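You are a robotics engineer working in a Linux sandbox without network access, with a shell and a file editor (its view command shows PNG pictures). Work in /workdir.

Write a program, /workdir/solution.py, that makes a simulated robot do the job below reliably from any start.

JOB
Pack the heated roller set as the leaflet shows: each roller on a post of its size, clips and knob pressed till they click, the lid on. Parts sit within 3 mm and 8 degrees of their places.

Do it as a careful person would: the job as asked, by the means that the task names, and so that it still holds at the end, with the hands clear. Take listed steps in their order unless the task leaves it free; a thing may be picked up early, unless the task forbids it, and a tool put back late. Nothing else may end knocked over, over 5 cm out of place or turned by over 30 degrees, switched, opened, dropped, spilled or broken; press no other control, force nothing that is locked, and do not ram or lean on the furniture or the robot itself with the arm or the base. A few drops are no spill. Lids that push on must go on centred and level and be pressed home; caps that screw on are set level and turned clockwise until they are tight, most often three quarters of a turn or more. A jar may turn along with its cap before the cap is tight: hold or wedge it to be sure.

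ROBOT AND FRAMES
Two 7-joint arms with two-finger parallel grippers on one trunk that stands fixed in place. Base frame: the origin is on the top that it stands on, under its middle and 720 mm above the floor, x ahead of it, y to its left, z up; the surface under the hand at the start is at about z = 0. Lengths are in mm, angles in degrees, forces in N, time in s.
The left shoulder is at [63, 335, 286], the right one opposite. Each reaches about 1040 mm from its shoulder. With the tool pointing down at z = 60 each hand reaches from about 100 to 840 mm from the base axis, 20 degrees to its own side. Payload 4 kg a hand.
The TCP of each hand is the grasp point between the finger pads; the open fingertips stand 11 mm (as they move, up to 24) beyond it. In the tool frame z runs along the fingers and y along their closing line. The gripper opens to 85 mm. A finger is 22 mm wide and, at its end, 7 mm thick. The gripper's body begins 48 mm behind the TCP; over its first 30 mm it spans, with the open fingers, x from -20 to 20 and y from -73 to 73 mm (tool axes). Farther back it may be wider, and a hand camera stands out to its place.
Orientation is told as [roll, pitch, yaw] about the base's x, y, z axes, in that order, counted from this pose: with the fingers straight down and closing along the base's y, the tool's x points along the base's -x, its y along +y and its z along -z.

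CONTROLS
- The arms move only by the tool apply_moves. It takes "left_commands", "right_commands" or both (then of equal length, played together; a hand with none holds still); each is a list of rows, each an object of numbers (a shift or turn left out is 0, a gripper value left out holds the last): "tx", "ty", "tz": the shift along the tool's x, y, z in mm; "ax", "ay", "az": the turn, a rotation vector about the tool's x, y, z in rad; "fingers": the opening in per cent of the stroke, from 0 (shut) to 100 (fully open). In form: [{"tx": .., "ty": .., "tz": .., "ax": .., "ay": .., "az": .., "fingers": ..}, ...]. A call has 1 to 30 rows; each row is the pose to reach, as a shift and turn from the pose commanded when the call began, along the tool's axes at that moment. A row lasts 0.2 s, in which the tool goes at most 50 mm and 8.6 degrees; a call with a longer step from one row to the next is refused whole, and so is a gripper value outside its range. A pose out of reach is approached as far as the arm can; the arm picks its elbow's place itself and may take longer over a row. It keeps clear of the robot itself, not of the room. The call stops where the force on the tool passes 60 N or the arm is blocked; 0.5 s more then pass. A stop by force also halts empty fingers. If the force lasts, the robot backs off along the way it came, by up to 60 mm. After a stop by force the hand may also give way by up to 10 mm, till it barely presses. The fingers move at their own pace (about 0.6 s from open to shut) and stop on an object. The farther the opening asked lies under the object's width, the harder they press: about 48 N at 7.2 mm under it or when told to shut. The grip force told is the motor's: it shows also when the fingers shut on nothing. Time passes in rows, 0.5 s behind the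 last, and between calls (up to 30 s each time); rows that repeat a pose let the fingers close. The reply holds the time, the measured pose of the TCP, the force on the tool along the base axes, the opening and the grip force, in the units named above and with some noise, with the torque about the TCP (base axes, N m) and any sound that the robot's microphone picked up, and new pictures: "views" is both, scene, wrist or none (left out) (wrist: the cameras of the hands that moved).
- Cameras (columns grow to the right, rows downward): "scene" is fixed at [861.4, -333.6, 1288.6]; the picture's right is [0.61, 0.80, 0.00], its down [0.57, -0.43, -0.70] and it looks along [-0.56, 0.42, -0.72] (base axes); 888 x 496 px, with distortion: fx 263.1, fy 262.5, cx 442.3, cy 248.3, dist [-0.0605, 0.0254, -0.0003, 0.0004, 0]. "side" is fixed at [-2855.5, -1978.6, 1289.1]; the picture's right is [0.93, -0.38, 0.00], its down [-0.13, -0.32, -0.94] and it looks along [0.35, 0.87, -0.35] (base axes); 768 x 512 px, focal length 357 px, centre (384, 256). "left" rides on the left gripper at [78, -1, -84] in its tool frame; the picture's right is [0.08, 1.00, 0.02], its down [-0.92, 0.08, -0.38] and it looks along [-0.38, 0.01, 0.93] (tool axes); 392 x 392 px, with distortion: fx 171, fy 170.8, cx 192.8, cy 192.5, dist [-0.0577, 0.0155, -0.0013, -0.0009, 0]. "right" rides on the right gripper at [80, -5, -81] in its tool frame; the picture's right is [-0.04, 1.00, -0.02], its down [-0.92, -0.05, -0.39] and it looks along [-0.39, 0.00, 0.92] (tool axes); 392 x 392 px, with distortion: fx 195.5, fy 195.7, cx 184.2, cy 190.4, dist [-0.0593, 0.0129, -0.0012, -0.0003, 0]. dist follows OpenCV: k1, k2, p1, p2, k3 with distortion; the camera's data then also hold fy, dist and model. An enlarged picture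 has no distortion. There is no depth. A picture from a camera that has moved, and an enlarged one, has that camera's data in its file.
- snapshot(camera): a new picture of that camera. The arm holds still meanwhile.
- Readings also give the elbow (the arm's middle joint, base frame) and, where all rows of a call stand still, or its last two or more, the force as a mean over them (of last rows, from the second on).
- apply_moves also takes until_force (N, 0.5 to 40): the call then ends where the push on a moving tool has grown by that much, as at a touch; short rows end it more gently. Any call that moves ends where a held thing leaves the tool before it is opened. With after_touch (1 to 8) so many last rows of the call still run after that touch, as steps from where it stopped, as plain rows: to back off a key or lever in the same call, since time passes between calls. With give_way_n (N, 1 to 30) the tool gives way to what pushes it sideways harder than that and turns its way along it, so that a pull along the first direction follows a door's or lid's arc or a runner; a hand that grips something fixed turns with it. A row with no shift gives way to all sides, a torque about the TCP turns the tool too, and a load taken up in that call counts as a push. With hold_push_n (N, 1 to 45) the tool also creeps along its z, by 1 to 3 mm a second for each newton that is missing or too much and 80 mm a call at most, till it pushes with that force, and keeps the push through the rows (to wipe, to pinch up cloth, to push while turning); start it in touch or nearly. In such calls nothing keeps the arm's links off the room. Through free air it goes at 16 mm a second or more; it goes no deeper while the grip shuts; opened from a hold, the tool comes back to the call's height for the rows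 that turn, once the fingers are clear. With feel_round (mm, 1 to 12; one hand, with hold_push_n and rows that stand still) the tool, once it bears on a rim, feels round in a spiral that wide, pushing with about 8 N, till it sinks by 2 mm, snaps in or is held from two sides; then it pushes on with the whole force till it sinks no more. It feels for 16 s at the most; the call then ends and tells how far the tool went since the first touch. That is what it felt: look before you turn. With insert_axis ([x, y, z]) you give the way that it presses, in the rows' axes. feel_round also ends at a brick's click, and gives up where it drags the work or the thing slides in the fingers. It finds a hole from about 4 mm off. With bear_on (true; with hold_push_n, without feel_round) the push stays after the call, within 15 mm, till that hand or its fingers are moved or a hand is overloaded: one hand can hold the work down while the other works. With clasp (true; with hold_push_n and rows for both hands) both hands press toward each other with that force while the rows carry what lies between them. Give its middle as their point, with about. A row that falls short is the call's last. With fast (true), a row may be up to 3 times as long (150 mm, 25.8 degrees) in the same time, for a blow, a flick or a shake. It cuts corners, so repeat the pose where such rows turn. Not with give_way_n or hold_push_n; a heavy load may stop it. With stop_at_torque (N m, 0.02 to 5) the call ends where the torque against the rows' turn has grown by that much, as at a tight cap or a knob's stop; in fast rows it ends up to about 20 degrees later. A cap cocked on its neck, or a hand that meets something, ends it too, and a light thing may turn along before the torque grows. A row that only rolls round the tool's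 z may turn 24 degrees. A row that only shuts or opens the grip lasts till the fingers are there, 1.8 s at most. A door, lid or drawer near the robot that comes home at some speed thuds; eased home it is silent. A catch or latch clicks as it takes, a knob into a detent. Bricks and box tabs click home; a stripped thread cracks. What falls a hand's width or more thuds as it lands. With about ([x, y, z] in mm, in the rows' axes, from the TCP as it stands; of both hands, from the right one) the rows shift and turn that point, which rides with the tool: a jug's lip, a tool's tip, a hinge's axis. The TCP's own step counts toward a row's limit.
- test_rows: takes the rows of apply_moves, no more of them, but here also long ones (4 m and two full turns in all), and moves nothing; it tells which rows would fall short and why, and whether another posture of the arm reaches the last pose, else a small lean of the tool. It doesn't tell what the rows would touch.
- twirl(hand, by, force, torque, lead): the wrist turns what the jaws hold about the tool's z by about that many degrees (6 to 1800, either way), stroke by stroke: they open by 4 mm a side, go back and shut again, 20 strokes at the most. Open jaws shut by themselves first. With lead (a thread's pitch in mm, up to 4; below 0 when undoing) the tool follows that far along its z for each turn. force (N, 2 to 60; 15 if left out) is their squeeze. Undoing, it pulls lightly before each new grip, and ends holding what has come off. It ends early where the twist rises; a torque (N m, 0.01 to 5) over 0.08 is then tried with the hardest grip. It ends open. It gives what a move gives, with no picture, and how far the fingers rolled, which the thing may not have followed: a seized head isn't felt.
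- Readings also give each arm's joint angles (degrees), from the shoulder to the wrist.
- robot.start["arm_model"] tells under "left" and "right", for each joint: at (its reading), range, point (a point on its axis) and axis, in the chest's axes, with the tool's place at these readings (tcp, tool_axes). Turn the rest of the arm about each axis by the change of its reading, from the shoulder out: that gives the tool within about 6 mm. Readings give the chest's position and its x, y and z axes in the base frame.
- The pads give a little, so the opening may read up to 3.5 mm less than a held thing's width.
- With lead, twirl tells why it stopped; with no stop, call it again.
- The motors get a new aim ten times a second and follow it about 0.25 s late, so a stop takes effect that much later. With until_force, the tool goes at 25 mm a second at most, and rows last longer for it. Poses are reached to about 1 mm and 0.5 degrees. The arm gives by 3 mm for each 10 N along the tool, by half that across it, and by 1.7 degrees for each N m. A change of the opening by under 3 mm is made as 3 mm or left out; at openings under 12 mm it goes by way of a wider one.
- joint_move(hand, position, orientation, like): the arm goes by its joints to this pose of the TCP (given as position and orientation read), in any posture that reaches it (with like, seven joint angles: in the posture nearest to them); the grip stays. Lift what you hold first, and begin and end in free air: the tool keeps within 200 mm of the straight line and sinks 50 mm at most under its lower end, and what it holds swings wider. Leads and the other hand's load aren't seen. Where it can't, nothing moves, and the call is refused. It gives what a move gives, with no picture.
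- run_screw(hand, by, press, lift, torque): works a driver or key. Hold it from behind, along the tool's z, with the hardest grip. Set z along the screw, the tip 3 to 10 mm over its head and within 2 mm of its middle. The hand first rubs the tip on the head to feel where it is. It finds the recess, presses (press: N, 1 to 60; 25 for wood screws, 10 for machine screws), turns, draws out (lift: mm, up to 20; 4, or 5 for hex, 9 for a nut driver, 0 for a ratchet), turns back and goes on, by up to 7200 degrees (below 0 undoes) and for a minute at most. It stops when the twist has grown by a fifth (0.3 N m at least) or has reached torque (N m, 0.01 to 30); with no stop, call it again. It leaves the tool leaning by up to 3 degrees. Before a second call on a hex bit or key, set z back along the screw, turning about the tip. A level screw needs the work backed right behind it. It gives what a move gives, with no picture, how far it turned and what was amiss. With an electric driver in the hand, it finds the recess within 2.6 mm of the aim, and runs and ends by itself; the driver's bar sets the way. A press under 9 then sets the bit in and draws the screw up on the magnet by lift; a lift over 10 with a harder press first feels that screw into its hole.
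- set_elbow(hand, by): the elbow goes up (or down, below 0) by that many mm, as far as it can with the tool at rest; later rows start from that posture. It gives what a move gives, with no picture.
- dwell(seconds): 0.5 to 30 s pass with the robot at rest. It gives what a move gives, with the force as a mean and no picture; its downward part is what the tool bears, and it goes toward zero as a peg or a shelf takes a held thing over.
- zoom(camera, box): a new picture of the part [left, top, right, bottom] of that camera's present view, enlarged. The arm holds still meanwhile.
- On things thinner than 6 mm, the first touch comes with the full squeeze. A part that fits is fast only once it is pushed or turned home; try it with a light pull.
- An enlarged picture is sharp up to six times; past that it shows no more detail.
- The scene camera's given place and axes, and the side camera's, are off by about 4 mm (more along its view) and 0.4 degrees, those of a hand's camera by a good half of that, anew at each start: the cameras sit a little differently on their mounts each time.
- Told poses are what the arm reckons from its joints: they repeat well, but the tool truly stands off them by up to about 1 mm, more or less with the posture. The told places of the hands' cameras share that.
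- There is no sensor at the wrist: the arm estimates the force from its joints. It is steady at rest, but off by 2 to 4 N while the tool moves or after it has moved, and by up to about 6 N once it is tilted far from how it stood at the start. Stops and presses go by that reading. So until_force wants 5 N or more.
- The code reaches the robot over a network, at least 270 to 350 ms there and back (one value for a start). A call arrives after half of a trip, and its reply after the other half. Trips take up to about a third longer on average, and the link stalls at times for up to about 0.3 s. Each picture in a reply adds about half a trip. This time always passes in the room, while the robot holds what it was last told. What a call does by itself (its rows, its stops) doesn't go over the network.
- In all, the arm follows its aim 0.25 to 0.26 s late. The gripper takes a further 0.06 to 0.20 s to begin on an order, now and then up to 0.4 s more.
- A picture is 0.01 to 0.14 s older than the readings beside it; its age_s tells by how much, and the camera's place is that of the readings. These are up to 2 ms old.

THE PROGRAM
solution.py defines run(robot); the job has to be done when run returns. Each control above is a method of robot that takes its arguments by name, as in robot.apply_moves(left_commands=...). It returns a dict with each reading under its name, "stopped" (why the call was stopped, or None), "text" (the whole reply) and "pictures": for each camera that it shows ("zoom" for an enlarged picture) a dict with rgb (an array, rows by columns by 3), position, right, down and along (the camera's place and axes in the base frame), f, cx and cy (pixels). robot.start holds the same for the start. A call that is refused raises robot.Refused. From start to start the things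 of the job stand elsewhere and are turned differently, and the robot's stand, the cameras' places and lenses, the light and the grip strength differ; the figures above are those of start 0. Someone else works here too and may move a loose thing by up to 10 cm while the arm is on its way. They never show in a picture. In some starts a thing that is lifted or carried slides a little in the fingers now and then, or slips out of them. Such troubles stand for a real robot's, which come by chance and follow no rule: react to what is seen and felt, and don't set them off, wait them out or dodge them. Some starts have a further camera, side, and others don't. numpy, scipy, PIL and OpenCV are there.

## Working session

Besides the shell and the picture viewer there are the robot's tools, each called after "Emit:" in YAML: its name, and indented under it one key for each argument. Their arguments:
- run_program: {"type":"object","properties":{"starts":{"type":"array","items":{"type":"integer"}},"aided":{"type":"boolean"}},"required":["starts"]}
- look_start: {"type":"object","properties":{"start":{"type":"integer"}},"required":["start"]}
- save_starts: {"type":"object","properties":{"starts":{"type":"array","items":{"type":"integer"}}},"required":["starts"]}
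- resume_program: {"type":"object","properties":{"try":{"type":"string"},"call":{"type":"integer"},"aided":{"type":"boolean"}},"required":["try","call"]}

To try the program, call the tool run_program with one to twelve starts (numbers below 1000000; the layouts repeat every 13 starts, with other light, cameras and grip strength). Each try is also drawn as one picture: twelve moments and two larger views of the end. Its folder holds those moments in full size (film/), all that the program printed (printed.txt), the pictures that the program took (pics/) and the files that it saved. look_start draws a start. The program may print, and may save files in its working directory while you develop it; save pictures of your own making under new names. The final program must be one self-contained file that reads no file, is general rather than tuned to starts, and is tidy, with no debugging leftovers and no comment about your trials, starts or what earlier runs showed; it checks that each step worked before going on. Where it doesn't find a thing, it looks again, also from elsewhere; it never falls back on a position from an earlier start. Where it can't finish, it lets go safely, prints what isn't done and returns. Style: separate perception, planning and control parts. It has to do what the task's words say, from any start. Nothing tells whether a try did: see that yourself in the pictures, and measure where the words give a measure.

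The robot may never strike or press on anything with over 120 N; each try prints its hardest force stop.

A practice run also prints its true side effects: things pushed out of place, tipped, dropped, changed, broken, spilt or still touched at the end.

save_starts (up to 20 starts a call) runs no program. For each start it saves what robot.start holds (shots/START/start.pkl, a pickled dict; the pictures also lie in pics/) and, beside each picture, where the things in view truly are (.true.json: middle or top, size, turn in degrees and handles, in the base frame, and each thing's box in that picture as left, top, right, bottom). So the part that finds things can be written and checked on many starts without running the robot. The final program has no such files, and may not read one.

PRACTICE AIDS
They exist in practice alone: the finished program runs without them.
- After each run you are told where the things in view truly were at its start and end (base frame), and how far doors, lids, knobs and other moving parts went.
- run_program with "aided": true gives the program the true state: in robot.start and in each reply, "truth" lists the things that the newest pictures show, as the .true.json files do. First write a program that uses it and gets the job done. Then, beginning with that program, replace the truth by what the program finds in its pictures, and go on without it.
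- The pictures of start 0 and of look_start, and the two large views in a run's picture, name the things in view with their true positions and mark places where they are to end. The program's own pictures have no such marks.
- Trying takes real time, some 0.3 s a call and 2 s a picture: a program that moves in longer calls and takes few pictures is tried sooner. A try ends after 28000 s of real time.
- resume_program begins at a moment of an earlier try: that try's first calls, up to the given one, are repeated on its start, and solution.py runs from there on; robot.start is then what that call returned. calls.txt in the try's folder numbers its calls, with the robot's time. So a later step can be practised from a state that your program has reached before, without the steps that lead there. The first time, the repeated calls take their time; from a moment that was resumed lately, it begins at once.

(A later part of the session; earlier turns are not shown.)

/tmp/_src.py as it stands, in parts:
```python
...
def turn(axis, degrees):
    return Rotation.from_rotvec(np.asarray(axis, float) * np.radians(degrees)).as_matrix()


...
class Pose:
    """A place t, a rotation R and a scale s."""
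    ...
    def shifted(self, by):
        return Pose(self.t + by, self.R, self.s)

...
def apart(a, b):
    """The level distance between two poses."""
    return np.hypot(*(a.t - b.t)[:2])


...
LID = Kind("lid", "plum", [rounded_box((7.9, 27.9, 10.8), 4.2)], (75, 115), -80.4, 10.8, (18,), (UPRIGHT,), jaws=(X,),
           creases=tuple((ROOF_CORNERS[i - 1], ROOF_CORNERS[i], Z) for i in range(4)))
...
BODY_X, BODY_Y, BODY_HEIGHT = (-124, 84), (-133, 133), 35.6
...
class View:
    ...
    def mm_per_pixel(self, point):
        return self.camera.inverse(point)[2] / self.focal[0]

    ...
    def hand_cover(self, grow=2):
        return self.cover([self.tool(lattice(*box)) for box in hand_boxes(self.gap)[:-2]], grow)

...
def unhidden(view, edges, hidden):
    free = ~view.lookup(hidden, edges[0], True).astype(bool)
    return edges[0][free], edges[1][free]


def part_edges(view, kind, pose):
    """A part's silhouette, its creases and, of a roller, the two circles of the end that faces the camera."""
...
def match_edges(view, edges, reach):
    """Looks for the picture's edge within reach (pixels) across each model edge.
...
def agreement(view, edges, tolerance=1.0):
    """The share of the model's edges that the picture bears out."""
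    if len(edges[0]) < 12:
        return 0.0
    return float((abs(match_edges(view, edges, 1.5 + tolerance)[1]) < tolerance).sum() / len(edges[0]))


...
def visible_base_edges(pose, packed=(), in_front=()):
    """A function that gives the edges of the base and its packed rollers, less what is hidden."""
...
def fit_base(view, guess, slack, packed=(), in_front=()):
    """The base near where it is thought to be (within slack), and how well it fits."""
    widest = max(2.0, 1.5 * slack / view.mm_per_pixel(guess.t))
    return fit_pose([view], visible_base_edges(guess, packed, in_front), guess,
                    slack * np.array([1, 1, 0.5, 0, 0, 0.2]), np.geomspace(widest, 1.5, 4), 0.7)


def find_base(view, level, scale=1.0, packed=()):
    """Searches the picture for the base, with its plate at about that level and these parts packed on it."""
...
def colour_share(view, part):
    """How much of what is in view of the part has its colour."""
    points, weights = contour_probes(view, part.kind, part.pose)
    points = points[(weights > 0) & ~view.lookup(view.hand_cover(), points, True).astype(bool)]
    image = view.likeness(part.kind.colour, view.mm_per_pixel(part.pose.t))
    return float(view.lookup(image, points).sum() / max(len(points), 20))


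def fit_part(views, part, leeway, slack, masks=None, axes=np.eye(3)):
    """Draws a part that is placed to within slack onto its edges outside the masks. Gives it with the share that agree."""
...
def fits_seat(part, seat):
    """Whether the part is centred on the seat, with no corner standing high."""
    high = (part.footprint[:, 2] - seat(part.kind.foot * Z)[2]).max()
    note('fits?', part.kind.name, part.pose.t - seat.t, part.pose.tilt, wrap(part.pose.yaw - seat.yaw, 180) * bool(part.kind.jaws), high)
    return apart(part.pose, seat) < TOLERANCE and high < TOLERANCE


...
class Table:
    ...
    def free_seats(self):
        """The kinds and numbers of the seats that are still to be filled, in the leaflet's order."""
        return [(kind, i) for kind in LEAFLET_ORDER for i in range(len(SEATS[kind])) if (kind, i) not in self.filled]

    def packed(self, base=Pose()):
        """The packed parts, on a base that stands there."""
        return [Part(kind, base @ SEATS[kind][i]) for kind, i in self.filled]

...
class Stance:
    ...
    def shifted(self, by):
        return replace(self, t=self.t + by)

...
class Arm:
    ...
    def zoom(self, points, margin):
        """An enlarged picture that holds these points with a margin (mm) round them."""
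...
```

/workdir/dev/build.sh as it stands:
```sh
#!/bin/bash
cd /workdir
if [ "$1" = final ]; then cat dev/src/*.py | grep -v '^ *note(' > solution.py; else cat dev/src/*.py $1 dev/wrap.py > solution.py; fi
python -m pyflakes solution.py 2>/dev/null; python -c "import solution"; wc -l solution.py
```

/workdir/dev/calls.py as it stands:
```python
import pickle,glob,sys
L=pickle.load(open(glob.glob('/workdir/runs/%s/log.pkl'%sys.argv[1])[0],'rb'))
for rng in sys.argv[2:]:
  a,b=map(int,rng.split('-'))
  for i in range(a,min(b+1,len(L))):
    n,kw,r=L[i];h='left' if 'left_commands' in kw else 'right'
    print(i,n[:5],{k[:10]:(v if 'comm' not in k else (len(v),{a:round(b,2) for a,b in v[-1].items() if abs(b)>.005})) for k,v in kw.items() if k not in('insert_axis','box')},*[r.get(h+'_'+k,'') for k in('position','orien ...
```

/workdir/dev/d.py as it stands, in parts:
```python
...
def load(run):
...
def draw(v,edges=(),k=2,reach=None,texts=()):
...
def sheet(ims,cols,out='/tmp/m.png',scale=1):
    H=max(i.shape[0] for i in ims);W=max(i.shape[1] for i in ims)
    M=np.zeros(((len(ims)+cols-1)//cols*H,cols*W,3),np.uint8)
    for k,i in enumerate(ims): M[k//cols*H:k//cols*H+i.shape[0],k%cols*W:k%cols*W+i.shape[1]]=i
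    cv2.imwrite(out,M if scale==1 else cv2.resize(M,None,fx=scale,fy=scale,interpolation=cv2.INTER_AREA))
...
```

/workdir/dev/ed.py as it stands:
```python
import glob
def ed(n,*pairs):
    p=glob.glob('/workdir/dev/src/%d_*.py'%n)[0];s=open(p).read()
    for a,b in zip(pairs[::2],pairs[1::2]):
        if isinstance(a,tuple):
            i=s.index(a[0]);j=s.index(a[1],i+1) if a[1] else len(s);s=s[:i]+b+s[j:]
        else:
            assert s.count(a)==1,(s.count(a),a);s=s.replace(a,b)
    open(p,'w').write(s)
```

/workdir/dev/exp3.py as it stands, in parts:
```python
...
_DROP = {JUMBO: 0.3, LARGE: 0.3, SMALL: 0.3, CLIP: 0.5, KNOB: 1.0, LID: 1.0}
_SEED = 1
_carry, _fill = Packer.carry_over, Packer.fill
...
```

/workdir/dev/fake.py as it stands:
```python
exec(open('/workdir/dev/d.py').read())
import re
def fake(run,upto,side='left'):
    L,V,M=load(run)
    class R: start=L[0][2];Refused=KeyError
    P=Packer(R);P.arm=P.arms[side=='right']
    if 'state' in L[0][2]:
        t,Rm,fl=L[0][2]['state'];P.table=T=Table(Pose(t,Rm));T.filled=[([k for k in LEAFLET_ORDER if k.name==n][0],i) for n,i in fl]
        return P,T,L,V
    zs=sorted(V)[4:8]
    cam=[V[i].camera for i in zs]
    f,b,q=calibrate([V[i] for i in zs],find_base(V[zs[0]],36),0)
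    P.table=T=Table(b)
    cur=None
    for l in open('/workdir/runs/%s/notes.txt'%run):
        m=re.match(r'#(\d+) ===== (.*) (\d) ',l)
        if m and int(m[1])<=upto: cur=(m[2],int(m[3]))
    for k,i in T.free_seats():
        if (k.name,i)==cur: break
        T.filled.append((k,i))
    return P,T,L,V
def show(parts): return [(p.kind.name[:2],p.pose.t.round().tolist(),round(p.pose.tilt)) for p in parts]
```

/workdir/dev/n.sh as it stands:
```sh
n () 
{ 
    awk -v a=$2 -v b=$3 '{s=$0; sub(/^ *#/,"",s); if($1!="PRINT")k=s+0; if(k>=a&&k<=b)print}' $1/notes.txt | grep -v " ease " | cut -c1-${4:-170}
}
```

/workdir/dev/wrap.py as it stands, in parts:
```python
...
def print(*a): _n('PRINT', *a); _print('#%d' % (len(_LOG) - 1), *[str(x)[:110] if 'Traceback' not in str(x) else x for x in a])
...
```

Emit:
resume_program:
  try: "014_start5"
  call: 1086
  aided: true

```text
start 5: the program ran to its end; ended at 2508 s after 196 calls; force stops 0; side effects: none; picture: runs/021_start5/film.png
truly, at the start (base frame, mm): jumbo heated roller middle [270.0, 441.0, 40.0], turned 107.0 degrees; jumbo heated roller middle [361.0, 341.0, 40.0], turned -16.0 degrees; jumbo heated roller middle [393.0, 451.0, 40.0], turned 137.0 degrees; jumbo heated roller middle [463.0, 443.0, 40.0], turned 134.0 degrees; large heated roller middle [286.0, 351.0, 40.0], turned -176.0 degrees; large heated roller middle [344.0, 452.0, 40.0], turned 122.0 degrees; large heated roller middle [433.0, 343.0, 40.0], turned -22.0 degrees; large heated roller middle [487.0, 333.0, 40.0], turned -173.0 degrees; small heated roller middle [311.0, 394.0, 40.0], turned 34.0 degrees; small heated roller middle [376.0, 391.0, 40.0], turned -136.0 degrees; small heated roller middle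 [422.0, 389.0, 40.0], turned 153.0 degrees; small heated roller middle [459.0, 391.0, 40.0], turned -87.0 degrees; roller set lid middle [477.0, -221.0, 56.0], turned 94.0 degrees; butterfly clip middle [356.0, -135.0, 31.0], turned 94.0 degrees; butterfly clip middle [359.0, -183.0, 31.0], turned 93.0 degrees; butterfly clip middle [340.0, -226.0, 27.0], turned 90.0 degrees
truly, at the end (base frame, mm): jumbo heated roller middle [412.0, 256.0, 76.0], turned 78.0 degrees; jumbo heated roller middle [421.0, 145.0, 76.0], turned -54.0 degrees; jumbo heated roller middle [425.0, 89.0, 76.0], turned 137.0 degrees; jumbo heated roller middle [416.0, 201.0, 76.0], turned 76.0 degrees; large heated roller middle [362.0, 252.0, 76.0], turned -176.0 degrees; large heated roller middle [375.0, 84.0, 76.0], turned 113.0 degrees; large heated roller middle [371.0, 141.0, 76.0], turned -59.0 degrees; large heated roller middle [367.0, 196.0, 76.0], turned -133.0 degrees; small heated roller middle [322.0, 193.0, 76.0], turned 33.0 degrees; small heated roller middle [331.0, 82.0, 76.0], turned -137.0 degrees; small heated roller middle [326.0, 137.0, 76.0], turned 170.0 degrees; small heated roller middle [318.0, 249.0, 76.0], turned -29.0 degrees; roller set lid middle [456.0, -105.0, 56.0], turned 94.0 degrees; butterfly clip middle [292.0, 230.0, 58.0], turned 79.0 degrees; butterfly clip middle [270.0, 170.0, 69.0], turned 95.0 degrees; butterfly clip middle [267.0, 214.0, 69.0], turned 95.0 degrees
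#33 Setback with the lid: something is in the way over the lid's place
#61 Setback with the lid: something is in the way over the lid's place
#89 Setback with the lid: something is in the way over the lid's place
#111 Setback with the lid: the lid has moved
#131 Setback with the lid: something is in the way over the lid's place
#159 Setback with the lid: something is in the way over the lid's place
#186 Setback with the lid: something is in the way over the lid's place
#186 result False
```

```bash
cd /workdir/runs; . ../dev/n.sh; n 021_start5 5 42 170 | grep -v "drift"; n 021_start5 104 111 170
```

```text
#6 survey 
#9 survey 
#9 ===== lid 0 2076.7
#11 survey 
#17 stray lid [434.46  58.92 116.61] [ 0.19 -0.16  0.97] 1.198 | vs truth [ 6.46 -2.08 -2.89] 95.0 13
#23 stray lid [434.29  59.71 117.52] [ 0.18 -0.11  0.98] 1.224 | vs truth [ 6.29 -1.29 -1.98] 95.0 13
#25 take lid [434.47  59.23 116.39] [ 0.18 -0.48 -1.13] -174.706 11.95 0.612 grasp -83.332 0 13.528 | vs truth [ 6.47 -1.77 -3.11] 95.0 13
#27 felt [ 0.54 -0.15  2.15] [ 1.  -2.3  5.6]
#29 gripped 0.477 34.4 [ 2.5 -0.7  6.2]
#31 held [ 1.08  0.33 -0.43] [-0.1  -5.75 -0.22] 0.693 | vs truth [ 1.66 -0.6  -0.75] 94.0 2
#32 base [-0.11  0.85  0.43] 0.271 0.866
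#33 felt [0.19 1.39 4.02] [ 1.  -2.5  7.4]
PRINT Setback with the lid: something is in the way over the lid's place
#33 ===== lid 0 2119.0
   #40 2138s stopped in row 26 (right hand): the force on the tool changed by as much as was asked; the commanded pose now lies on the row's line, as far along as the too
#40 felt [ 0.4  -0.13  3.15] [ 0.8 -1.8  0.2]
#105 survey li
#111 take lid [ 455.07 -105.13   89.13] [0.96 0.17 0.5 ] 4.984 0.0 0.29 grasp -85.246 0 13.951 | vs truth [ 0.07  0.87 -1.37] 95.0 0
PRINT Setback with the lid: the lid has moved
#111 ===== lid 0 2303.7
```

```bash
cd /workdir/dev; cat > margins.py <<'E'
import re,glob,sys,numpy as np,collections
D=collections.defaultdict(list)
for pat in sys.argv[1:]:
  for f in sorted(glob.glob('/workdir/runs/%s*/notes.txt'%pat)):
    kind=None
    for l in open(f):
        l=l.split('|')[0];w=l.split()
        if len(w)<3 or l[0]!='#': continue
        at=f.split('/')[3]+w[0]
        if w[1]=='=====': kind=w[2]
        elif w[1]=='take': D['take',kind].append((float(w[w.index('grasp')-1]),at))
        elif w[1] in('held','base'): D[w[1],kind].append((float(w[-1]),at))
        elif w[1]=='seated?': D['seated',kind].append((float(w[2]),at));D['colour',kind].append((float(w[3]),at))
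        elif w[1]=='cal': D['cal',None].append((float(w[-1]),at))
        elif w[1]=='fits?': D['-high',kind].append((-float(w[-1]),at))
for k in sorted(D,key=str):
    v=sorted(D[k]);print(*k,len(v),'med',v[len(v)//2][0],*['%.2f %s'%x for x in v[:3]])
E
python margins.py 013 014 016; cat > /tmp/t.py <<'E'
exec(open('/workdir/dev/fake.py').read())
P,T,L,V=fake('021_start5',111,'right')
ids=[i for i in sorted(V) if 105<i<=111];print(ids)
p=Pose(np.array([455.07,-105.13,89.13]),turn(Z,4.984))
sheet([draw(V[i],[part_edges(V[i],LID,p)],k=1.4,texts=[str(i),'%.2f'%agreement(V[i],unhidden(V[i],part_edges(V[i],LID,p),V[i].hand_cover()),0.8)]) for i in ids],3)
E
python /tmp/t.py
```

```text
-high clip 44 med 0.174 -1.02 013_start3#283 -0.67 013_start3#304 -0.50 016_start14#308
-high jumbo 46 med 0.705 0.07 016_start19#92 0.09 016_start19#56 0.11 013_start11#94
-high knob 10 med 0.839 -0.34 013_start7#365 0.00 014_start8#811 0.30 013_start11#385
-high large 47 med 0.665 -0.85 014_start8#271 -0.56 013_start7#167 -0.48 013_start11#168
-high lid 18 med 0.239 -2.02 014_start8#912 -1.56 016_start10#402 -0.70 013_start7#396
-high small 46 med -0.029 -1.18 013_start11#223 -1.13 013_start4#214 -0.50 016_start14#205
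base clip 71 med 0.945 0.66 013_start11#325 0.68 013_start4#328 0.71 014_start8#600
base jumbo 59 med 0.863 0.62 013_start4#96 0.65 014_start5#86 0.65 013_start7#86
base knob 36 med 0.963 0.50 014_start5#1023 0.56 014_start5#1058 0.68 014_start0#1189
base large 59 med 0.82 0.60 014_start8#193 0.60 013_start4#151 0.62 013_start7#122
base lid 27 med 0.907 0.79 013_start4#369 0.81 014_start8#906 0.81 013_start3#378
base small 55 med 0.819 0.57 013_start4#207 0.58 014_start5#343 0.62 013_start11#198
cal None 24 med 0.811 0.72 013_start3#10 0.72 016_start19#10 0.74 016_start19#19
colour clip 44 med 0.966 0.35 016_start10#341 0.61 016_start19#328 0.68 016_start19#286
colour jumbo 46 med 0.933 0.85 013_start3#110 0.88 016_start14#56 0.90 014_start2#88
colour knob 10 med 0.807 0.53 013_start7#365 0.76 013_start4#357 0.80 014_start8#811
colour large 47 med 0.925 0.78 013_start3#186 0.81 013_start7#167 0.81 016_start19#167
colour lid 9 med 1.0 0.98 013_start11#408 0.98 016_start9#393 0.98 016_start19#392
colour small 46 med 0.925 0.80 016_start19#241 0.81 013_start11#241 0.81 013_start3#260
held clip 95 med 0.938 0.69 014_start8#701 0.72 013_start4#266 0.73 014_start8#682
held jumbo 102 med 0.859 0.68 014_start0#187 0.78 014_start0#44 0.79 013_start3#48
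held knob 25 med 0.965 0.78 016_start10#353 0.80 013_start11#353 0.84 013_start7#338
held large 96 med 0.85 0.78 014_start2#304 0.78 016_start9#124 0.80 016_start9#145
held lid 27 med 0.833 0.75 013_start3#377 0.75 014_start8#905 0.78 013_start3#380
held small 114 med 0.869 0.79 013_start11#197 0.79 014_start0#423 0.80 013_start7#236
seated clip 44 med 0.973 0.88 014_start5#469 0.91 016_start10#341 0.93 016_start19#264
seated jumbo 46 med 0.835 0.77 013_start7#73 0.79 014_start0#69 0.79 014_start2#88
seated knob 10 med 0.975 0.96 013_start7#365 0.96 016_start9#370 0.97 014_start0#1203
seated large 47 med 0.73 0.61 016_start19#167 0.62 013_start11#168 0.62 013_start7#167
seated lid 9 med 0.896 0.84 013_start11#408 0.87 016_start19#392 0.89 014_start2#1409
seated small 46 med 0.705 0.59 016_start19#241 0.61 016_start14#243 0.61 013_start3#260
take clip 57 med 0.895 0.71 014_start2#885 0.73 014_start8#558 0.78 016_start10#298
take jumbo 62 med 0.85 0.13 013_start4#44 0.35 014_start0#182 0.35 014_start0#39
take knob 22 med 0.917 0.00 014_start5#1041 0.68 014_start5#1017 0.69 013_start11#348
take large 55 med 0.815 0.36 014_start8#222 0.60 014_start8#242 0.61 013_start11#137
take lid 14 med 0.817 0.25 014_start8#832 0.26 014_start8#856 0.34 016_start10#390
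take small 76 med 0.75 0.46 014_start2#636 0.48 013_start7#173 0.51 014_start0#317
[107, 109, 111]
```

View /tmp/m.png

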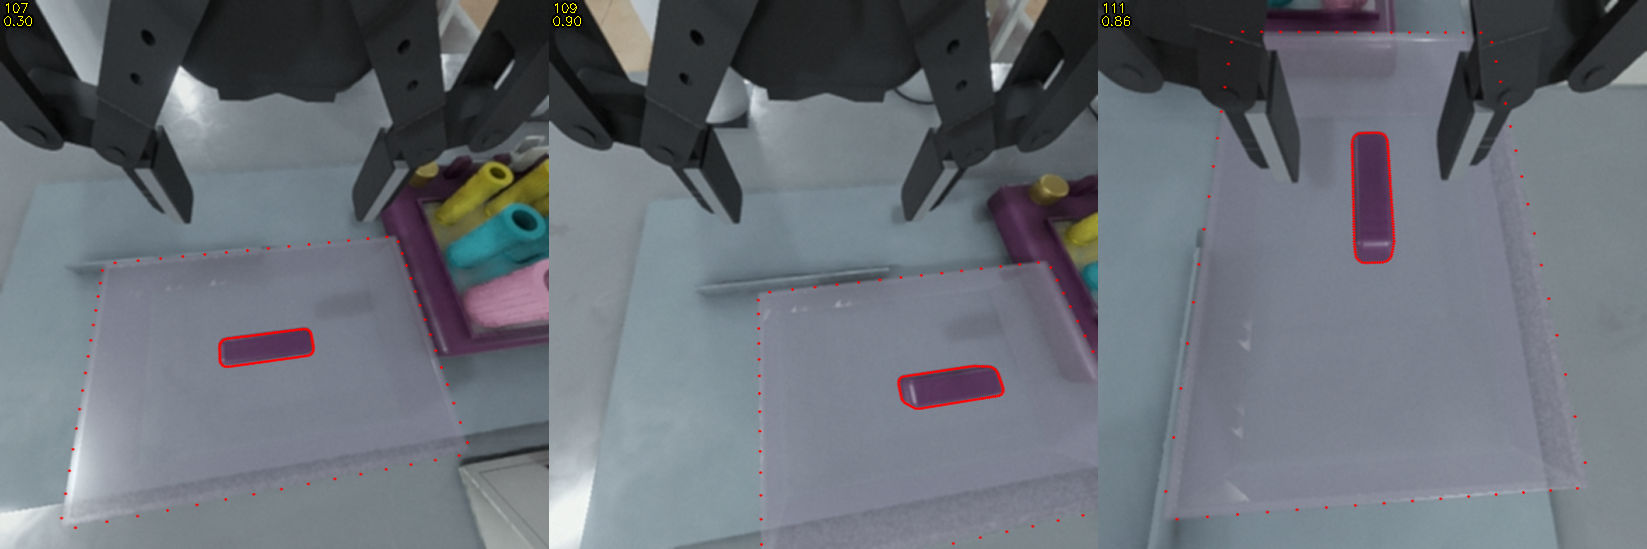

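```bash
cd /workdir/dev; python - <<'E'
from ed import ed
ed(6,("        seen, quality = fit_part([first_view, arm.zoom","        note('take'"),
'''        view = arm.zoom(part.extent, 12)
        seen, _ = fit_part([first_view, view], part, (3, 3, 4, 0, 0, 4 * turns), 3.0)
        _, quality = fit_part([view], seen, (0.5, 0.5, 0.5, 0, 0, 0), 1.0)
''',"if quality < (0.3 if part.upright else 0.15):","if quality < (0.35 if part.upright else 0.22):")
ed(3,"    return quality > 0.45 and colour_share(view, part) > 0.3 and fits_seat(part, seat)",
"    return quality > (0.45 if colour_share(view, part) > 0.3 else 0.8) and fits_seat(part, seat)")
E
cat > /tmp/t.py <<'E'
exec(open('/workdir/dev/fake.py').read())
note=lambda *a,**k:None
rng=np.random.default_rng(0);good=[];bad=[];ims=[]
for run in ('016_start19','013_start4'):
    P,T,L,V=fake(run,0,'right');cur=None;T.filled=[]
    order=T.free_seats()
    for l in open('/workdir/runs/%s/notes.txt'%run):
        m=re.match(r'#(\d+) ===== (.*) (\d) ',l)
        if m: j=[(k.name,i) for k,i in order].index((m[2],int(m[3])));T.filled=order[:j]
        m=re.match(r'#(\d+) base',l)
        if not m: continue
        v=V[int(m[1])]
        good.append(float(l.split()[-1]))
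        for k in range(4):
            a=rng.uniform(0,360);g=T.base.shifted(rng.uniform(5,60)*turn(Z,a)@X)
            p,q=fit_base(v,g,1.5,T.packed())
            if apart(p,T.base)>2.5: bad.append((round(q,2),round(apart(p,T.base))))
print(np.percentile(good,[0,5,50]),sorted(bad)[-10:],len(bad))
E
python /tmp/t.py
```

```text
[0.57 0.62 0.82] [(0.39, 5), (0.39, 49), (0.42, 23), (0.42, 51), (0.43, 14), (0.46, 6), (0.47, 59), (0.48, 5), (0.48, 5), (0.48, 5)] 148
```

```bash
cd /workdir/dev; cat > /tmp/t.py <<'E'
exec(open('/workdir/dev/fake.py').read())
ims=[]
for run,c in (('013_start4',207),('013_start4',96),('013_start4',151),('013_start7',122),('013_start11',325),('014_start5',1023)):
    P,T,L,V=fake(run,c,'right');v=V[c]
    p,q=fit_base(v,T.base,2,T.packed())
    e=visible_base_edges(p,T.packed())(v,p)
    tol=max(.8,.7/v.mm_per_pixel(p.t));pts,miss,_=match_edges(v,e,1.5+tol)
    ims.append(draw(v,[e,(pts[abs(miss)<tol],)],k=1.4,texts=['%s %d %.2f'%(run,c,q)]))
sheet(ims,3)
E
python /tmp/t.py
```

```text
(no output)
```

View /tmp/m.png

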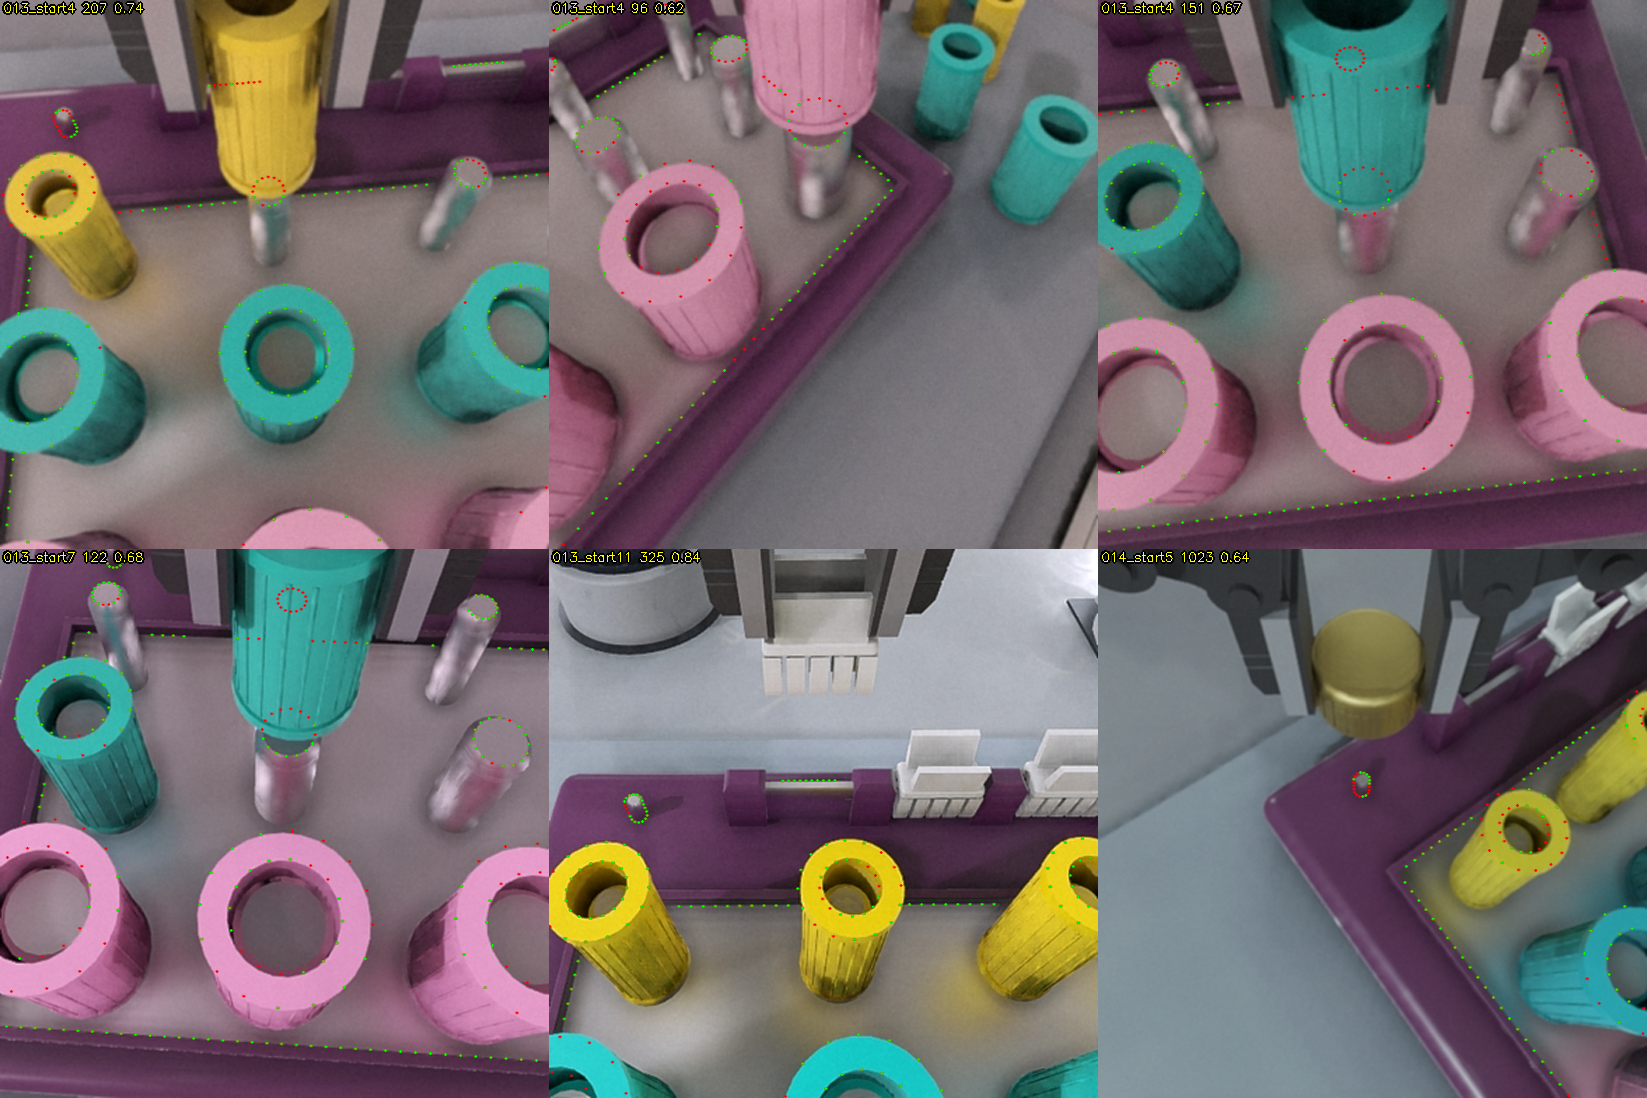

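```bash
cd /workdir/dev; python margins.py 016 | grep "^base"; cat > /tmp/t.py <<'E'
exec(open('/workdir/dev/fake.py').read())
note=lambda *a,**k:None
for run in sorted(glob.glob('/workdir/runs/01[2346]_*')):
    L,V,M=load(run.split('/')[-1]);ids=sorted(V);out=[]
    for i in (ids[0],ids[4]):
        v=V[i];v.camera=v.told
        p=find_base(v,BODY_HEIGHT);out+=[p and (p.t.round().tolist(),round(fit_base(v,p,3.0)[1],2))]
    print(run[-11:],out)
E
python /tmp/t.py
```

```text
base clip 16 med 0.942 0.89 016_start14#256 0.91 016_start19#319 0.91 016_start10#274
base jumbo 16 med 0.913 0.80 016_start14#68 0.81 016_start10#86 0.81 016_start19#50
base knob 15 med 0.976 0.80 016_start19#356 0.85 016_start9#356 0.88 016_start10#370
base large 16 med 0.874 0.77 016_start9#125 0.80 016_start19#104 0.82 016_start14#105
base lid 3 med 0.851 0.84 016_start9#383 0.85 016_start19#382 0.86 016_start10#396
base small 17 med 0.87 0.82 016_start19#234 0.82 016_start9#252 0.82 016_start14#180
/012_start1 [([293.0, 154.0, 44.0], 0.69), ([293.0, 153.0, 46.0], 0.78)]
012_start11 [([302.0, 132.0, 49.0], 0.78), ([300.0, 133.0, 45.0], 0.76)]
/012_start3 [([309.0, 177.0, 37.0], 0.69), ([309.0, 178.0, 38.0], 0.81)]
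/012_start4 [([309.0, 176.0, 48.0], 0.72), ([312.0, 174.0, 52.0], 0.71)]
/012_start6 [([298.0, 145.0, 39.0], 0.75), ([299.0, 149.0, 41.0], 0.79)]
/012_start7 [([321.0, 173.0, 40.0], 0.76), ([320.0, 175.0, 43.0], 0.77)]
013_start11 [([303.0, 132.0, 49.0], 0.79), ([300.0, 133.0, 45.0], 0.74)]
/013_start3 [([309.0, 177.0, 37.0], 0.69), ([309.0, 178.0, 38.0], 0.78)]
/013_start4 [([309.0, 176.0, 48.0], 0.72), ([312.0, 174.0, 51.0], 0.7)]
/013_start7 [([321.0, 173.0, 40.0], 0.75), ([320.0, 175.0, 44.0], 0.79)]
/014_start0 [([372.0, 160.0, 43.0], 0.89), ([377.0, 164.0, 50.0], 0.89)]
/014_start2 [([312.0, 184.0, 41.0], 0.79), ([306.0, 185.0, 44.0], 0.78)]
/014_start5 [([376.0, 167.0, 36.0], 0.6), ([371.0, 171.0, 49.0], 0.92)]
/014_start8 [([356.0, 207.0, 36.0], 0.8), ([359.0, 206.0, 43.0], 0.89)]
016_start10 [([306.0, 148.0, 47.0], 0.74), ([307.0, 150.0, 48.0], 0.75)]
016_start14 [([293.0, 153.0, 42.0], 0.77), ([298.0, 153.0, 47.0], 0.81)]
016_start19 [([298.0, 145.0, 40.0], 0.72), ([300.0, 149.0, 45.0], 0.74)]
/016_start9 [([390.0, 124.0, 42.0], 0.88), ([389.0, 125.0, 42.0], 0.93)]
```

```bash
cd /workdir/dev; python - <<'E'
from ed import ed
ed(3,"""        if quality > 0.5:
            self.base = pose
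        return quality > 0.5
""","""        if quality > 0.6:
            self.base = pose
        return self.base is pose
""")
E
sed -i 's/^_SEED = 1/_SEED = 2/' exp3.py; ./build.sh dev/exp3.py
```

```text
2050 solution.py
```

Emit:
run_program:
  starts: [1,3,6,9]
  aided: true

```text
start 1: the program ran to its end; ended at 1096 s after 562 calls; force stops 0; side effects: none; picture: runs/022_start1/film.png
truly, at the start (base frame, mm): jumbo heated roller middle [238.0, 438.0, 37.0], turned 168.0 degrees; jumbo heated roller middle [286.0, 331.0, 37.0], turned 121.0 degrees; jumbo heated roller middle [366.0, 429.0, 37.0], turned 161.0 degrees; jumbo heated roller middle [426.0, 436.0, 37.0], turned -50.0 degrees; large heated roller middle [235.0, 339.0, 37.0], turned -76.0 degrees; large heated roller middle [306.0, 440.0, 37.0], turned -121.0 degrees; large heated roller middle [356.0, 317.0, 37.0], turned -107.0 degrees; large heated roller middle [400.0, 331.0, 37.0], turned 155.0 degrees; small heated roller middle [247.0, 386.0, 37.0], turned -8.0 degrees; small heated roller middle [317.0, 384.0, 37.0], turned -74.0 degrees; small heated roller middle [381.0, 388.0, 37.0], turned -84.0 degrees; small heated roller middle [432.0, 384.0, 37.0], turned 53.0 degrees; roller set lid middle [372.0, -250.0, 52.0], turned 90.0 degrees; butterfly clip middle [255.0, -153.0, 28.0], turned -90.0 degrees; butterfly clip middle [255.0, -202.0, 28.0], turned -90.0 degrees; butterfly clip middle [255.0, -250.0, 28.0], turned -90.0 degrees
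truly, at the end (base frame, mm): jumbo heated roller middle [339.0, 238.0, 73.0], turned 88.0 degrees; jumbo heated roller middle [340.0, 182.0, 73.0], turned 81.0 degrees; jumbo heated roller middle [340.0, 69.0, 73.0], turned -179.0 degrees; jumbo heated roller middle [340.0, 125.0, 73.0], turned -51.0 degrees; large heated roller middle [290.0, 238.0, 73.0], turned -97.0 degrees; large heated roller middle [291.0, 69.0, 73.0], turned -120.0 degrees; large heated roller middle [289.0, 181.0, 73.0], turned -127.0 degrees; large heated roller middle [289.0, 125.0, 73.0], turned 155.0 degrees; small heated roller middle [246.0, 181.0, 73.0], turned -9.0 degrees; small heated roller middle [246.0, 69.0, 73.0], turned -57.0 degrees; small heated roller middle [245.0, 125.0, 73.0], turned 103.0 degrees; roller set lid middle [294.0, 153.0, 88.0], turned 90.0 degrees; butterfly clip middle [191.0, 251.0, 65.0], turned -90.0 degrees; butterfly clip middle [192.0, 206.0, 65.0], turned -90.0 degrees; butterfly clip middle [192.0, 162.0, 65.0], turned -90.0 degrees; butterfly clip middle [192.0, 117.0, 65.0], turned -90.0 degrees
#179 Setback with the small roller: DROP row 5
#212 Setback with the small roller: DROP row 8
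#271 Setback with the small roller: the left hand fell short of its aim
#276 Setback with the small roller: the left hand fell short of its aim
#278 Setback with the small roller: the left hand fell short of its aim
#280 Setback with the small roller: the left hand fell short of its aim
#282 Setback with the small roller: the left hand fell short of its aim
#284 Setback with the small roller: the left hand fell short of its aim
#286 Setback with the small roller: the left hand fell short of its aim
#288 Setback with the small roller: the left hand fell short of its aim
#288 GAVE UP small roller
#345 Setback with the clip: DROP row 9
#383 Setback with the clip: DROP row 20
#448 Setback with the knob: DROP row 6
#483 Setback with the knob: DROP row 12
#529 Setback with the lid: DROP row 10
#562 left ['small roller']

start 3: the program ran to its end; ended at 1259 s after 653 calls; force stops 0; side effects: none; picture: runs/022_start3/film.png
truly, at the start (base frame, mm): jumbo heated roller middle [215.0, 437.0, 32.0], turned 56.0 degrees; jumbo heated roller middle [285.0, 362.0, 32.0], turned -69.0 degrees; jumbo heated roller middle [342.0, 457.0, 32.0], turned 170.0 degrees; jumbo heated roller middle [391.0, 470.0, 32.0], turned -12.0 degrees; large heated roller middle [210.0, 354.0, 32.0], turned 26.0 degrees; large heated roller middle [259.0, 467.0, 32.0], turned -5.0 degrees; large heated roller middle [359.0, 350.0, 32.0], turned 91.0 degrees; large heated roller middle [401.0, 352.0, 32.0], turned 116.0 degrees; small heated roller middle [227.0, 391.0, 32.0], turned 178.0 degrees; small heated roller middle [267.0, 416.0, 32.0], turned -147.0 degrees; small heated roller middle [322.0, 417.0, 32.0], turned -85.0 degrees; small heated roller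 middle [409.0, 408.0, 32.0], turned 154.0 degrees; roller set lid middle [435.0, -200.0, 47.0], turned 98.0 degrees; butterfly clip middle [309.0, -130.0, 23.0], turned -83.0 degrees; butterfly clip middle [315.0, -178.0, 23.0], turned 97.0 degrees; butterfly clip middle [321.0, -226.0, 23.0], turned -83.0 degrees
truly, at the end (base frame, mm): jumbo heated roller middle [343.0, 269.0, 68.0], turned 54.0 degrees; jumbo heated roller middle [351.0, 213.0, 68.0], turned -98.0 degrees; jumbo heated roller middle [358.0, 158.0, 68.0], turned 120.0 degrees; jumbo heated roller middle [365.0, 102.0, 68.0], turned -12.0 degrees; large heated roller middle [301.0, 207.0, 68.0], turned -24.0 degrees; large heated roller middle [294.0, 263.0, 68.0], turned -7.0 degrees; large heated roller middle [308.0, 151.0, 68.0], turned 68.0 degrees; large heated roller middle [316.0, 95.0, 68.0], turned 113.0 degrees; small heated roller middle [395.0, 545.0, 1.0], turned 120.0 degrees; small heated roller middle [258.0, 201.0, 68.0], turned -159.0 degrees; small heated roller middle [272.0, 89.0, 68.0], turned -85.0 degrees; small heated roller middle [412.0, -48.0, 12.0], turned 85.0 degrees; roller set lid middle [310.0, 179.0, 83.0], turned 98.0 degrees; butterfly clip middle [195.0, 263.0, 60.0], turned -83.0 degrees; butterfly clip middle [212.0, 131.0, 60.0], turned 97.0 degrees; butterfly clip middle [207.0, 175.0, 60.0], turned -83.0 degrees
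#90 Setback with the jumbo roller: DROP row 13
#161 Setback with the large roller: DROP row 15
#360 Setback with the small roller: DROP row 3
#382 Setback with the small roller: the left hand fell short of its aim
#387 Setback with the small roller: the left hand fell short of its aim
#391 Setback with the small roller: the left hand fell short of its aim
#395 Setback with the small roller: the left hand fell short of its aim
#399 Setback with the small roller: the left hand fell short of its aim
#403 Setback with the small roller: the left hand fell short of its aim
#407 Setback with the small roller: the left hand fell short of its aim
#407 GAVE UP small roller
#469 Setback with the clip: DROP row 18
#497 Setback with the clip: the clip cannot be set down as it is held
#559 Setback with the knob: the knob has moved
#576 Setback with the knob: DROP row 15
#621 Setback with the lid: DROP row 6
#653 left ['small roller']

start 6: the program ran to its end; ended at 1662 s after 814 calls; force stops 0; side effects: none; picture: runs/022_start6/film.png
truly, at the start (base frame, mm): jumbo heated roller middle [257.0, 428.0, 36.0], turned 161.0 degrees; jumbo heated roller middle [315.0, 327.0, 36.0], turned 3.0 degrees; jumbo heated roller middle [354.0, 433.0, 36.0], turned -140.0 degrees; jumbo heated roller middle [415.0, 426.0, 36.0], turned 108.0 degrees; large heated roller middle [234.0, 312.0, 36.0], turned 159.0 degrees; large heated roller middle [310.0, 421.0, 36.0], turned -128.0 degrees; large heated roller middle [370.0, 323.0, 36.0], turned -59.0 degrees; large heated roller middle [413.0, 323.0, 36.0], turned -136.0 degrees; small heated roller middle [236.0, 360.0, 36.0], turned 51.0 degrees; small heated roller middle [290.0, 368.0, 36.0], turned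 88.0 degrees; small heated roller middle [348.0, 364.0, 36.0], turned 125.0 degrees; small heated roller middle [420.0, 366.0, 36.0], turned 137.0 degrees; roller set lid middle [370.0, -249.0, 51.0], turned 90.0 degrees; butterfly clip middle [240.0, -145.0, 22.0], turned 85.0 degrees; butterfly clip middle [256.0, -200.0, 27.0], turned -90.0 degrees; butterfly clip middle [237.0, -238.0, 22.0], turned -86.0 degrees
truly, at the end (base frame, mm): jumbo heated roller middle [345.0, 175.0, 72.0], turned -170.0 degrees; jumbo heated roller middle [397.0, -54.0, 36.0], turned 22.0 degrees; jumbo heated roller middle [345.0, 63.0, 72.0], turned -143.0 degrees; jumbo heated roller middle [344.0, 119.0, 72.0], turned 78.0 degrees; large heated roller middle [295.0, 231.0, 72.0], turned -180.0 degrees; large heated roller middle [294.0, 120.0, 72.0], turned -128.0 degrees; large heated roller middle [294.0, 63.0, 72.0], turned -60.0 degrees; large heated roller middle [294.0, 175.0, 72.0], turned -164.0 degrees; small heated roller middle [251.0, 176.0, 72.0], turned 112.0 degrees; small heated roller middle [249.0, 64.0, 72.0], turned 78.0 degrees; small heated roller middle [251.0, 232.0, 72.0], turned 98.0 degrees; small heated roller middle [250.0, 120.0, 72.0], turned 137.0 degrees; roller set lid middle [299.0, 148.0, 87.0], turned -90.0 degrees; butterfly clip middle [241.0, 203.0, 57.0], turned 44.0 degrees; butterfly clip middle [197.0, 246.0, 64.0], turned -90.0 degrees; butterfly clip middle [237.0, -238.0, 22.0], turned -86.0 degrees
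#71 Setback with the jumbo roller: DROP row 9
#107 Setback with the jumbo roller: DROP row 10
#165 Setback with the jumbo roller: DROP row 23
#182 Setback with the jumbo roller: the fingers met something beside the jumbo roller
#203 Setback with the jumbo roller: the fingers did not get hold of the jumbo roller
#250 GAVE UP jumbo roller
#317 Setback with the large roller: DROP row 15
#395 Setback with the small roller: DROP row 8
#470 Setback with the clip: DROP row 7
#553 Setback with the clip: DROP row 15
#566 Setback with the clip: the right hand fell short of its aim
#581 Setback with the clip: the right hand fell short of its aim
#595 Setback with the clip: the right hand fell short of its aim
#609 Setback with the clip: the right hand fell short of its aim
#623 Setback with the clip: the right hand fell short of its aim
#637 Setback with the clip: the right hand fell short of its aim
#652 Setback with the clip: the right hand fell short of its aim
#652 GAVE UP clip
#665 Setback with the knob: DROP row 9
#686 Setback with the knob: DROP row 6
#701 Setback with the knob: the fingers met something beside the knob
#782 Setback with the lid: DROP row 7
#814 left ['jumbo roller', 'clip', 'clip', 'clip']

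start 9: the program ran to its end; ended at 1448 s after 736 calls; force stops 0; side effects: none; picture: runs/022_start9/film.png
truly, at the start (base frame, mm): jumbo heated roller middle [350.0, 384.0, 35.0], turned -68.0 degrees; jumbo heated roller middle [386.0, 295.0, 35.0], turned -62.0 degrees; jumbo heated roller middle [454.0, 389.0, 35.0], turned -138.0 degrees; jumbo heated roller middle [505.0, 397.0, 35.0], turned -150.0 degrees; large heated roller middle [327.0, 308.0, 35.0], turned 98.0 degrees; large heated roller middle [398.0, 383.0, 35.0], turned 40.0 degrees; large heated roller middle [441.0, 285.0, 35.0], turned 128.0 degrees; large heated roller middle [530.0, 285.0, 35.0], turned -49.0 degrees; small heated roller middle [359.0, 343.0, 35.0], turned 77.0 degrees; small heated roller middle [415.0, 337.0, 35.0], turned 49.0 degrees; small heated roller middle [459.0, 347.0, 35.0], turned -178.0 degrees; small heated roller middle [504.0, 343.0, 35.0], turned -161.0 degrees; roller set lid middle [442.0, -264.0, 51.0], turned 87.0 degrees; butterfly clip middle [323.0, -164.0, 22.0], turned 75.0 degrees; butterfly clip middle [314.0, -213.0, 22.0], turned 99.0 degrees; butterfly clip middle [331.0, -258.0, 26.0], turned 86.0 degrees
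truly, at the end (base frame, mm): jumbo heated roller middle [441.0, 206.0, 71.0], turned 102.0 degrees; jumbo heated roller middle [435.0, 95.0, 71.0], turned -33.0 degrees; jumbo heated roller middle [438.0, 151.0, 71.0], turned -72.0 degrees; jumbo heated roller middle [432.0, 39.0, 71.0], turned -152.0 degrees; large heated roller middle [383.0, 42.0, 71.0], turned 99.0 degrees; large heated roller middle [385.0, 98.0, 71.0], turned 51.0 degrees; large heated roller middle [391.0, 209.0, 71.0], turned 165.0 degrees; large heated roller middle [388.0, 153.0, 71.0], turned -54.0 degrees; small heated roller middle [347.0, 212.0, 71.0], turned -47.0 degrees; small heated roller middle [342.0, 100.0, 71.0], turned 50.0 degrees; small heated roller middle [338.0, 44.0, 71.0], turned -177.0 degrees; small heated roller middle [344.0, 155.0, 71.0], turned -158.0 degrees; roller set lid middle [392.0, 125.0, 87.0], turned 87.0 degrees; butterfly clip middle [287.0, 96.0, 64.0], turned -94.0 degrees; butterfly clip middle [289.0, 140.0, 64.0], turned -93.0 degrees; butterfly clip middle [291.0, 184.0, 64.0], turned 87.0 degrees
#70 Setback with the jumbo roller: DROP row 8
#130 Setback with the jumbo roller: stopped in row 5 (left hand): the held thing left the tool; the commanded pose 
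#201 Setback with the large roller: DROP row 15
#224 Setback with the large roller: stopped in row 5 (left hand): the held thing left the tool; the commanded pose 
#384 Setback with the clip: DROP row 21
#451 Setback with the clip: DROP row 6
#609 Setback with the clip: DROP row 3
#660 Setback with the knob: DROP row 23
#704 Setback with the lid: DROP row 14
#736 left []
```

```bash
cd /workdir/runs; . ../dev/n.sh; F='base \[\|drift\|seated\|fits\|felt'; n 022_start1 262 278 200 | grep -v "$F"; cd ../dev; python calls.py 022_start1 270-278 | cut -c1-230; python - <<'E'
import pickle
L=pickle.load(open('/workdir/runs/022_start1/log.pkl','rb'))
for i in range(269,279): print(i,L[i][2].get('left_joint angles'))
print([(j['range']) for j in L[0][2]['arm_model']['left']] if isinstance(L[0][2]['arm_model']['left'],list) else L[0][2]['arm_model']['left']['range'])
E
```

```text
#265 stray small roller [328.21 335.6   17.63] [ 0.88  0.47 -0.01] 1.323 | vs truth [0.21 0.6  0.63] 118.0 90
#265 aside small roller [328.21 335.6   17.63] 89.699 [255.89 -66.26  38.46] 0.0
#267 take small roller [328.36 335.57  17.96] [ 0.15 -0.03  0.33] 28.197 89.699 0.755 grasp 27.81 40 7.879 | vs truth [0.36 0.57 0.96] 118.0 90
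#270 gripped -1.661 35.1 [-2.4  0.   1.2]
   #271 516s left hand out of reach, approached as far as the arm can: row 30 (row 30: the arm would meet the robot's body; short by 9.0 mm and 2.0 degrees)
PRINT Setback with the small roller: the left hand fell short of its aim
#271 ===== small roller 3 516.2
   #276 527s left hand out of reach, approached as far as the arm can: row 3 (row 3: the arm would meet the other arm; short by 20.0 mm and 0.0 degrees)
PRINT Setback with the small roller: the left hand fell short of its aim
#276 ===== small roller 3 526.9
   #278 530s left hand out of reach, approached as far as the arm can: row 5 (row 5: the arm would meet the other arm; short by 9.0 mm and 0.0 degrees)
PRINT Setback with the small roller: the left hand fell short of its aim
#278 ===== small roller 3 529.8
270 apply {'left_comma': (1, {'fingers': 15.21})} [334.8, 339.0, 36.6] [-0.1, -40.1, -151.8] [-2.4, 0.0, 1.2] 21.3 509.3  
271 apply {'left_comma': (30, {'tx': -286.13, 'ty': 330.59, 'tz': 88.06, 'ax': 0.05, 'ay': 1.53, 'az': -0.62})} [253.2, -76.3, 154.1] [-0.1, 48.8, -120.6] [2.0, -1.9, -0.2] 21.3 516.2  
272 apply {'left_comma': (1, {})} [253.2, -76.2, 154.0] [-0.1, 48.7, -120.7] [2.8, -1.8, 0.1] 21.3 517.3  
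273 apply {'left_comma': (5, {'tx': 45.11, 'ty': -0.06, 'tz': -39.44})} [253.0, -76.0, 213.3] [-0.1, 48.7, -120.6] [-0.2, -0.4, -0.7] 21.3 519.2  
274 joint {'hand': 'left', 'position': [253.0, -76.0, 213.3], 'orientatio': [0.0, 48.70006211825146, -120.52487355342073], 'like': [83.05689254814978, 51.61273782186866, 0.0, 62.7183159364386, 28.348157429075037, 105.7468278366715
275 apply {'left_comma': (4, {'tx': 5.3, 'ty': -2.29, 'tz': -16.39, 'ax': 0.01, 'ay': 0.03, 'az': -0.01})} [246.6, -81.9, 228.5] [0.0, 50.2, -120.1] [-1.3, -0.2, 0.7] 21.3 525.4  
276 apply {'left_comma': (3, {'tx': -57.61, 'ty': 0.06, 'tz': 47.84})} [247.1, -82.2, 172.3] [0.1, 50.4, -120.0] [0.0, -2.3, 1.0] 21.3 526.9  
277 apply {'left_comma': (1, {})} [247.2, -82.1, 172.6] [0.2, 50.4, -120.0] [-1.5, -2.1, -0.4] 21.3 527.9  
278 apply {'left_comma': (5, {'tx': 46.47, 'ty': 0.06, 'tz': -38.31})} [246.3, -81.9, 224.0] [0.1, 50.4, -120.0] [0.5, -0.7, -0.4] 21.3 529.8  
269 [4.8, 52.8, 27.1, 104.2, -27.3, 72.0, 11.8]
270 [4.7, 52.7, 27.1, 104.3, -27.4, 72.0, 11.8]
271 [102.2, 60.5, 43.2, 68.1, 1.2, 93.1, -125.8]
272 [102.2, 60.4, 43.2, 68.2, 1.2, 92.9, -125.8]
273 [102.3, 55.9, 44.4, 65.5, 3.7, 98.8, -123.2]
274 [84.0, 50.6, 2.4, 64.7, 27.2, 104.1, -144.0]
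275 [74.0, 54.0, -22.7, 60.0, 40.6, 115.2, -153.9]
276 [78.5, 56.5, -11.6, 63.2, 34.6, 106.3, -153.0]
277 [79.1, 56.3, -10.3, 63.2, 33.9, 105.9, -152.4]
278 [81.6, 52.4, -4.9, 60.6, 31.5, 109.9, -146.9]
[[-175.0, 175.0], [-126.0, 126.0], [-175.0, 175.0], [2.0, 145.0], [-175.0, 175.0], [-117.0, 117.0], [-175.0, 175.0]]
```

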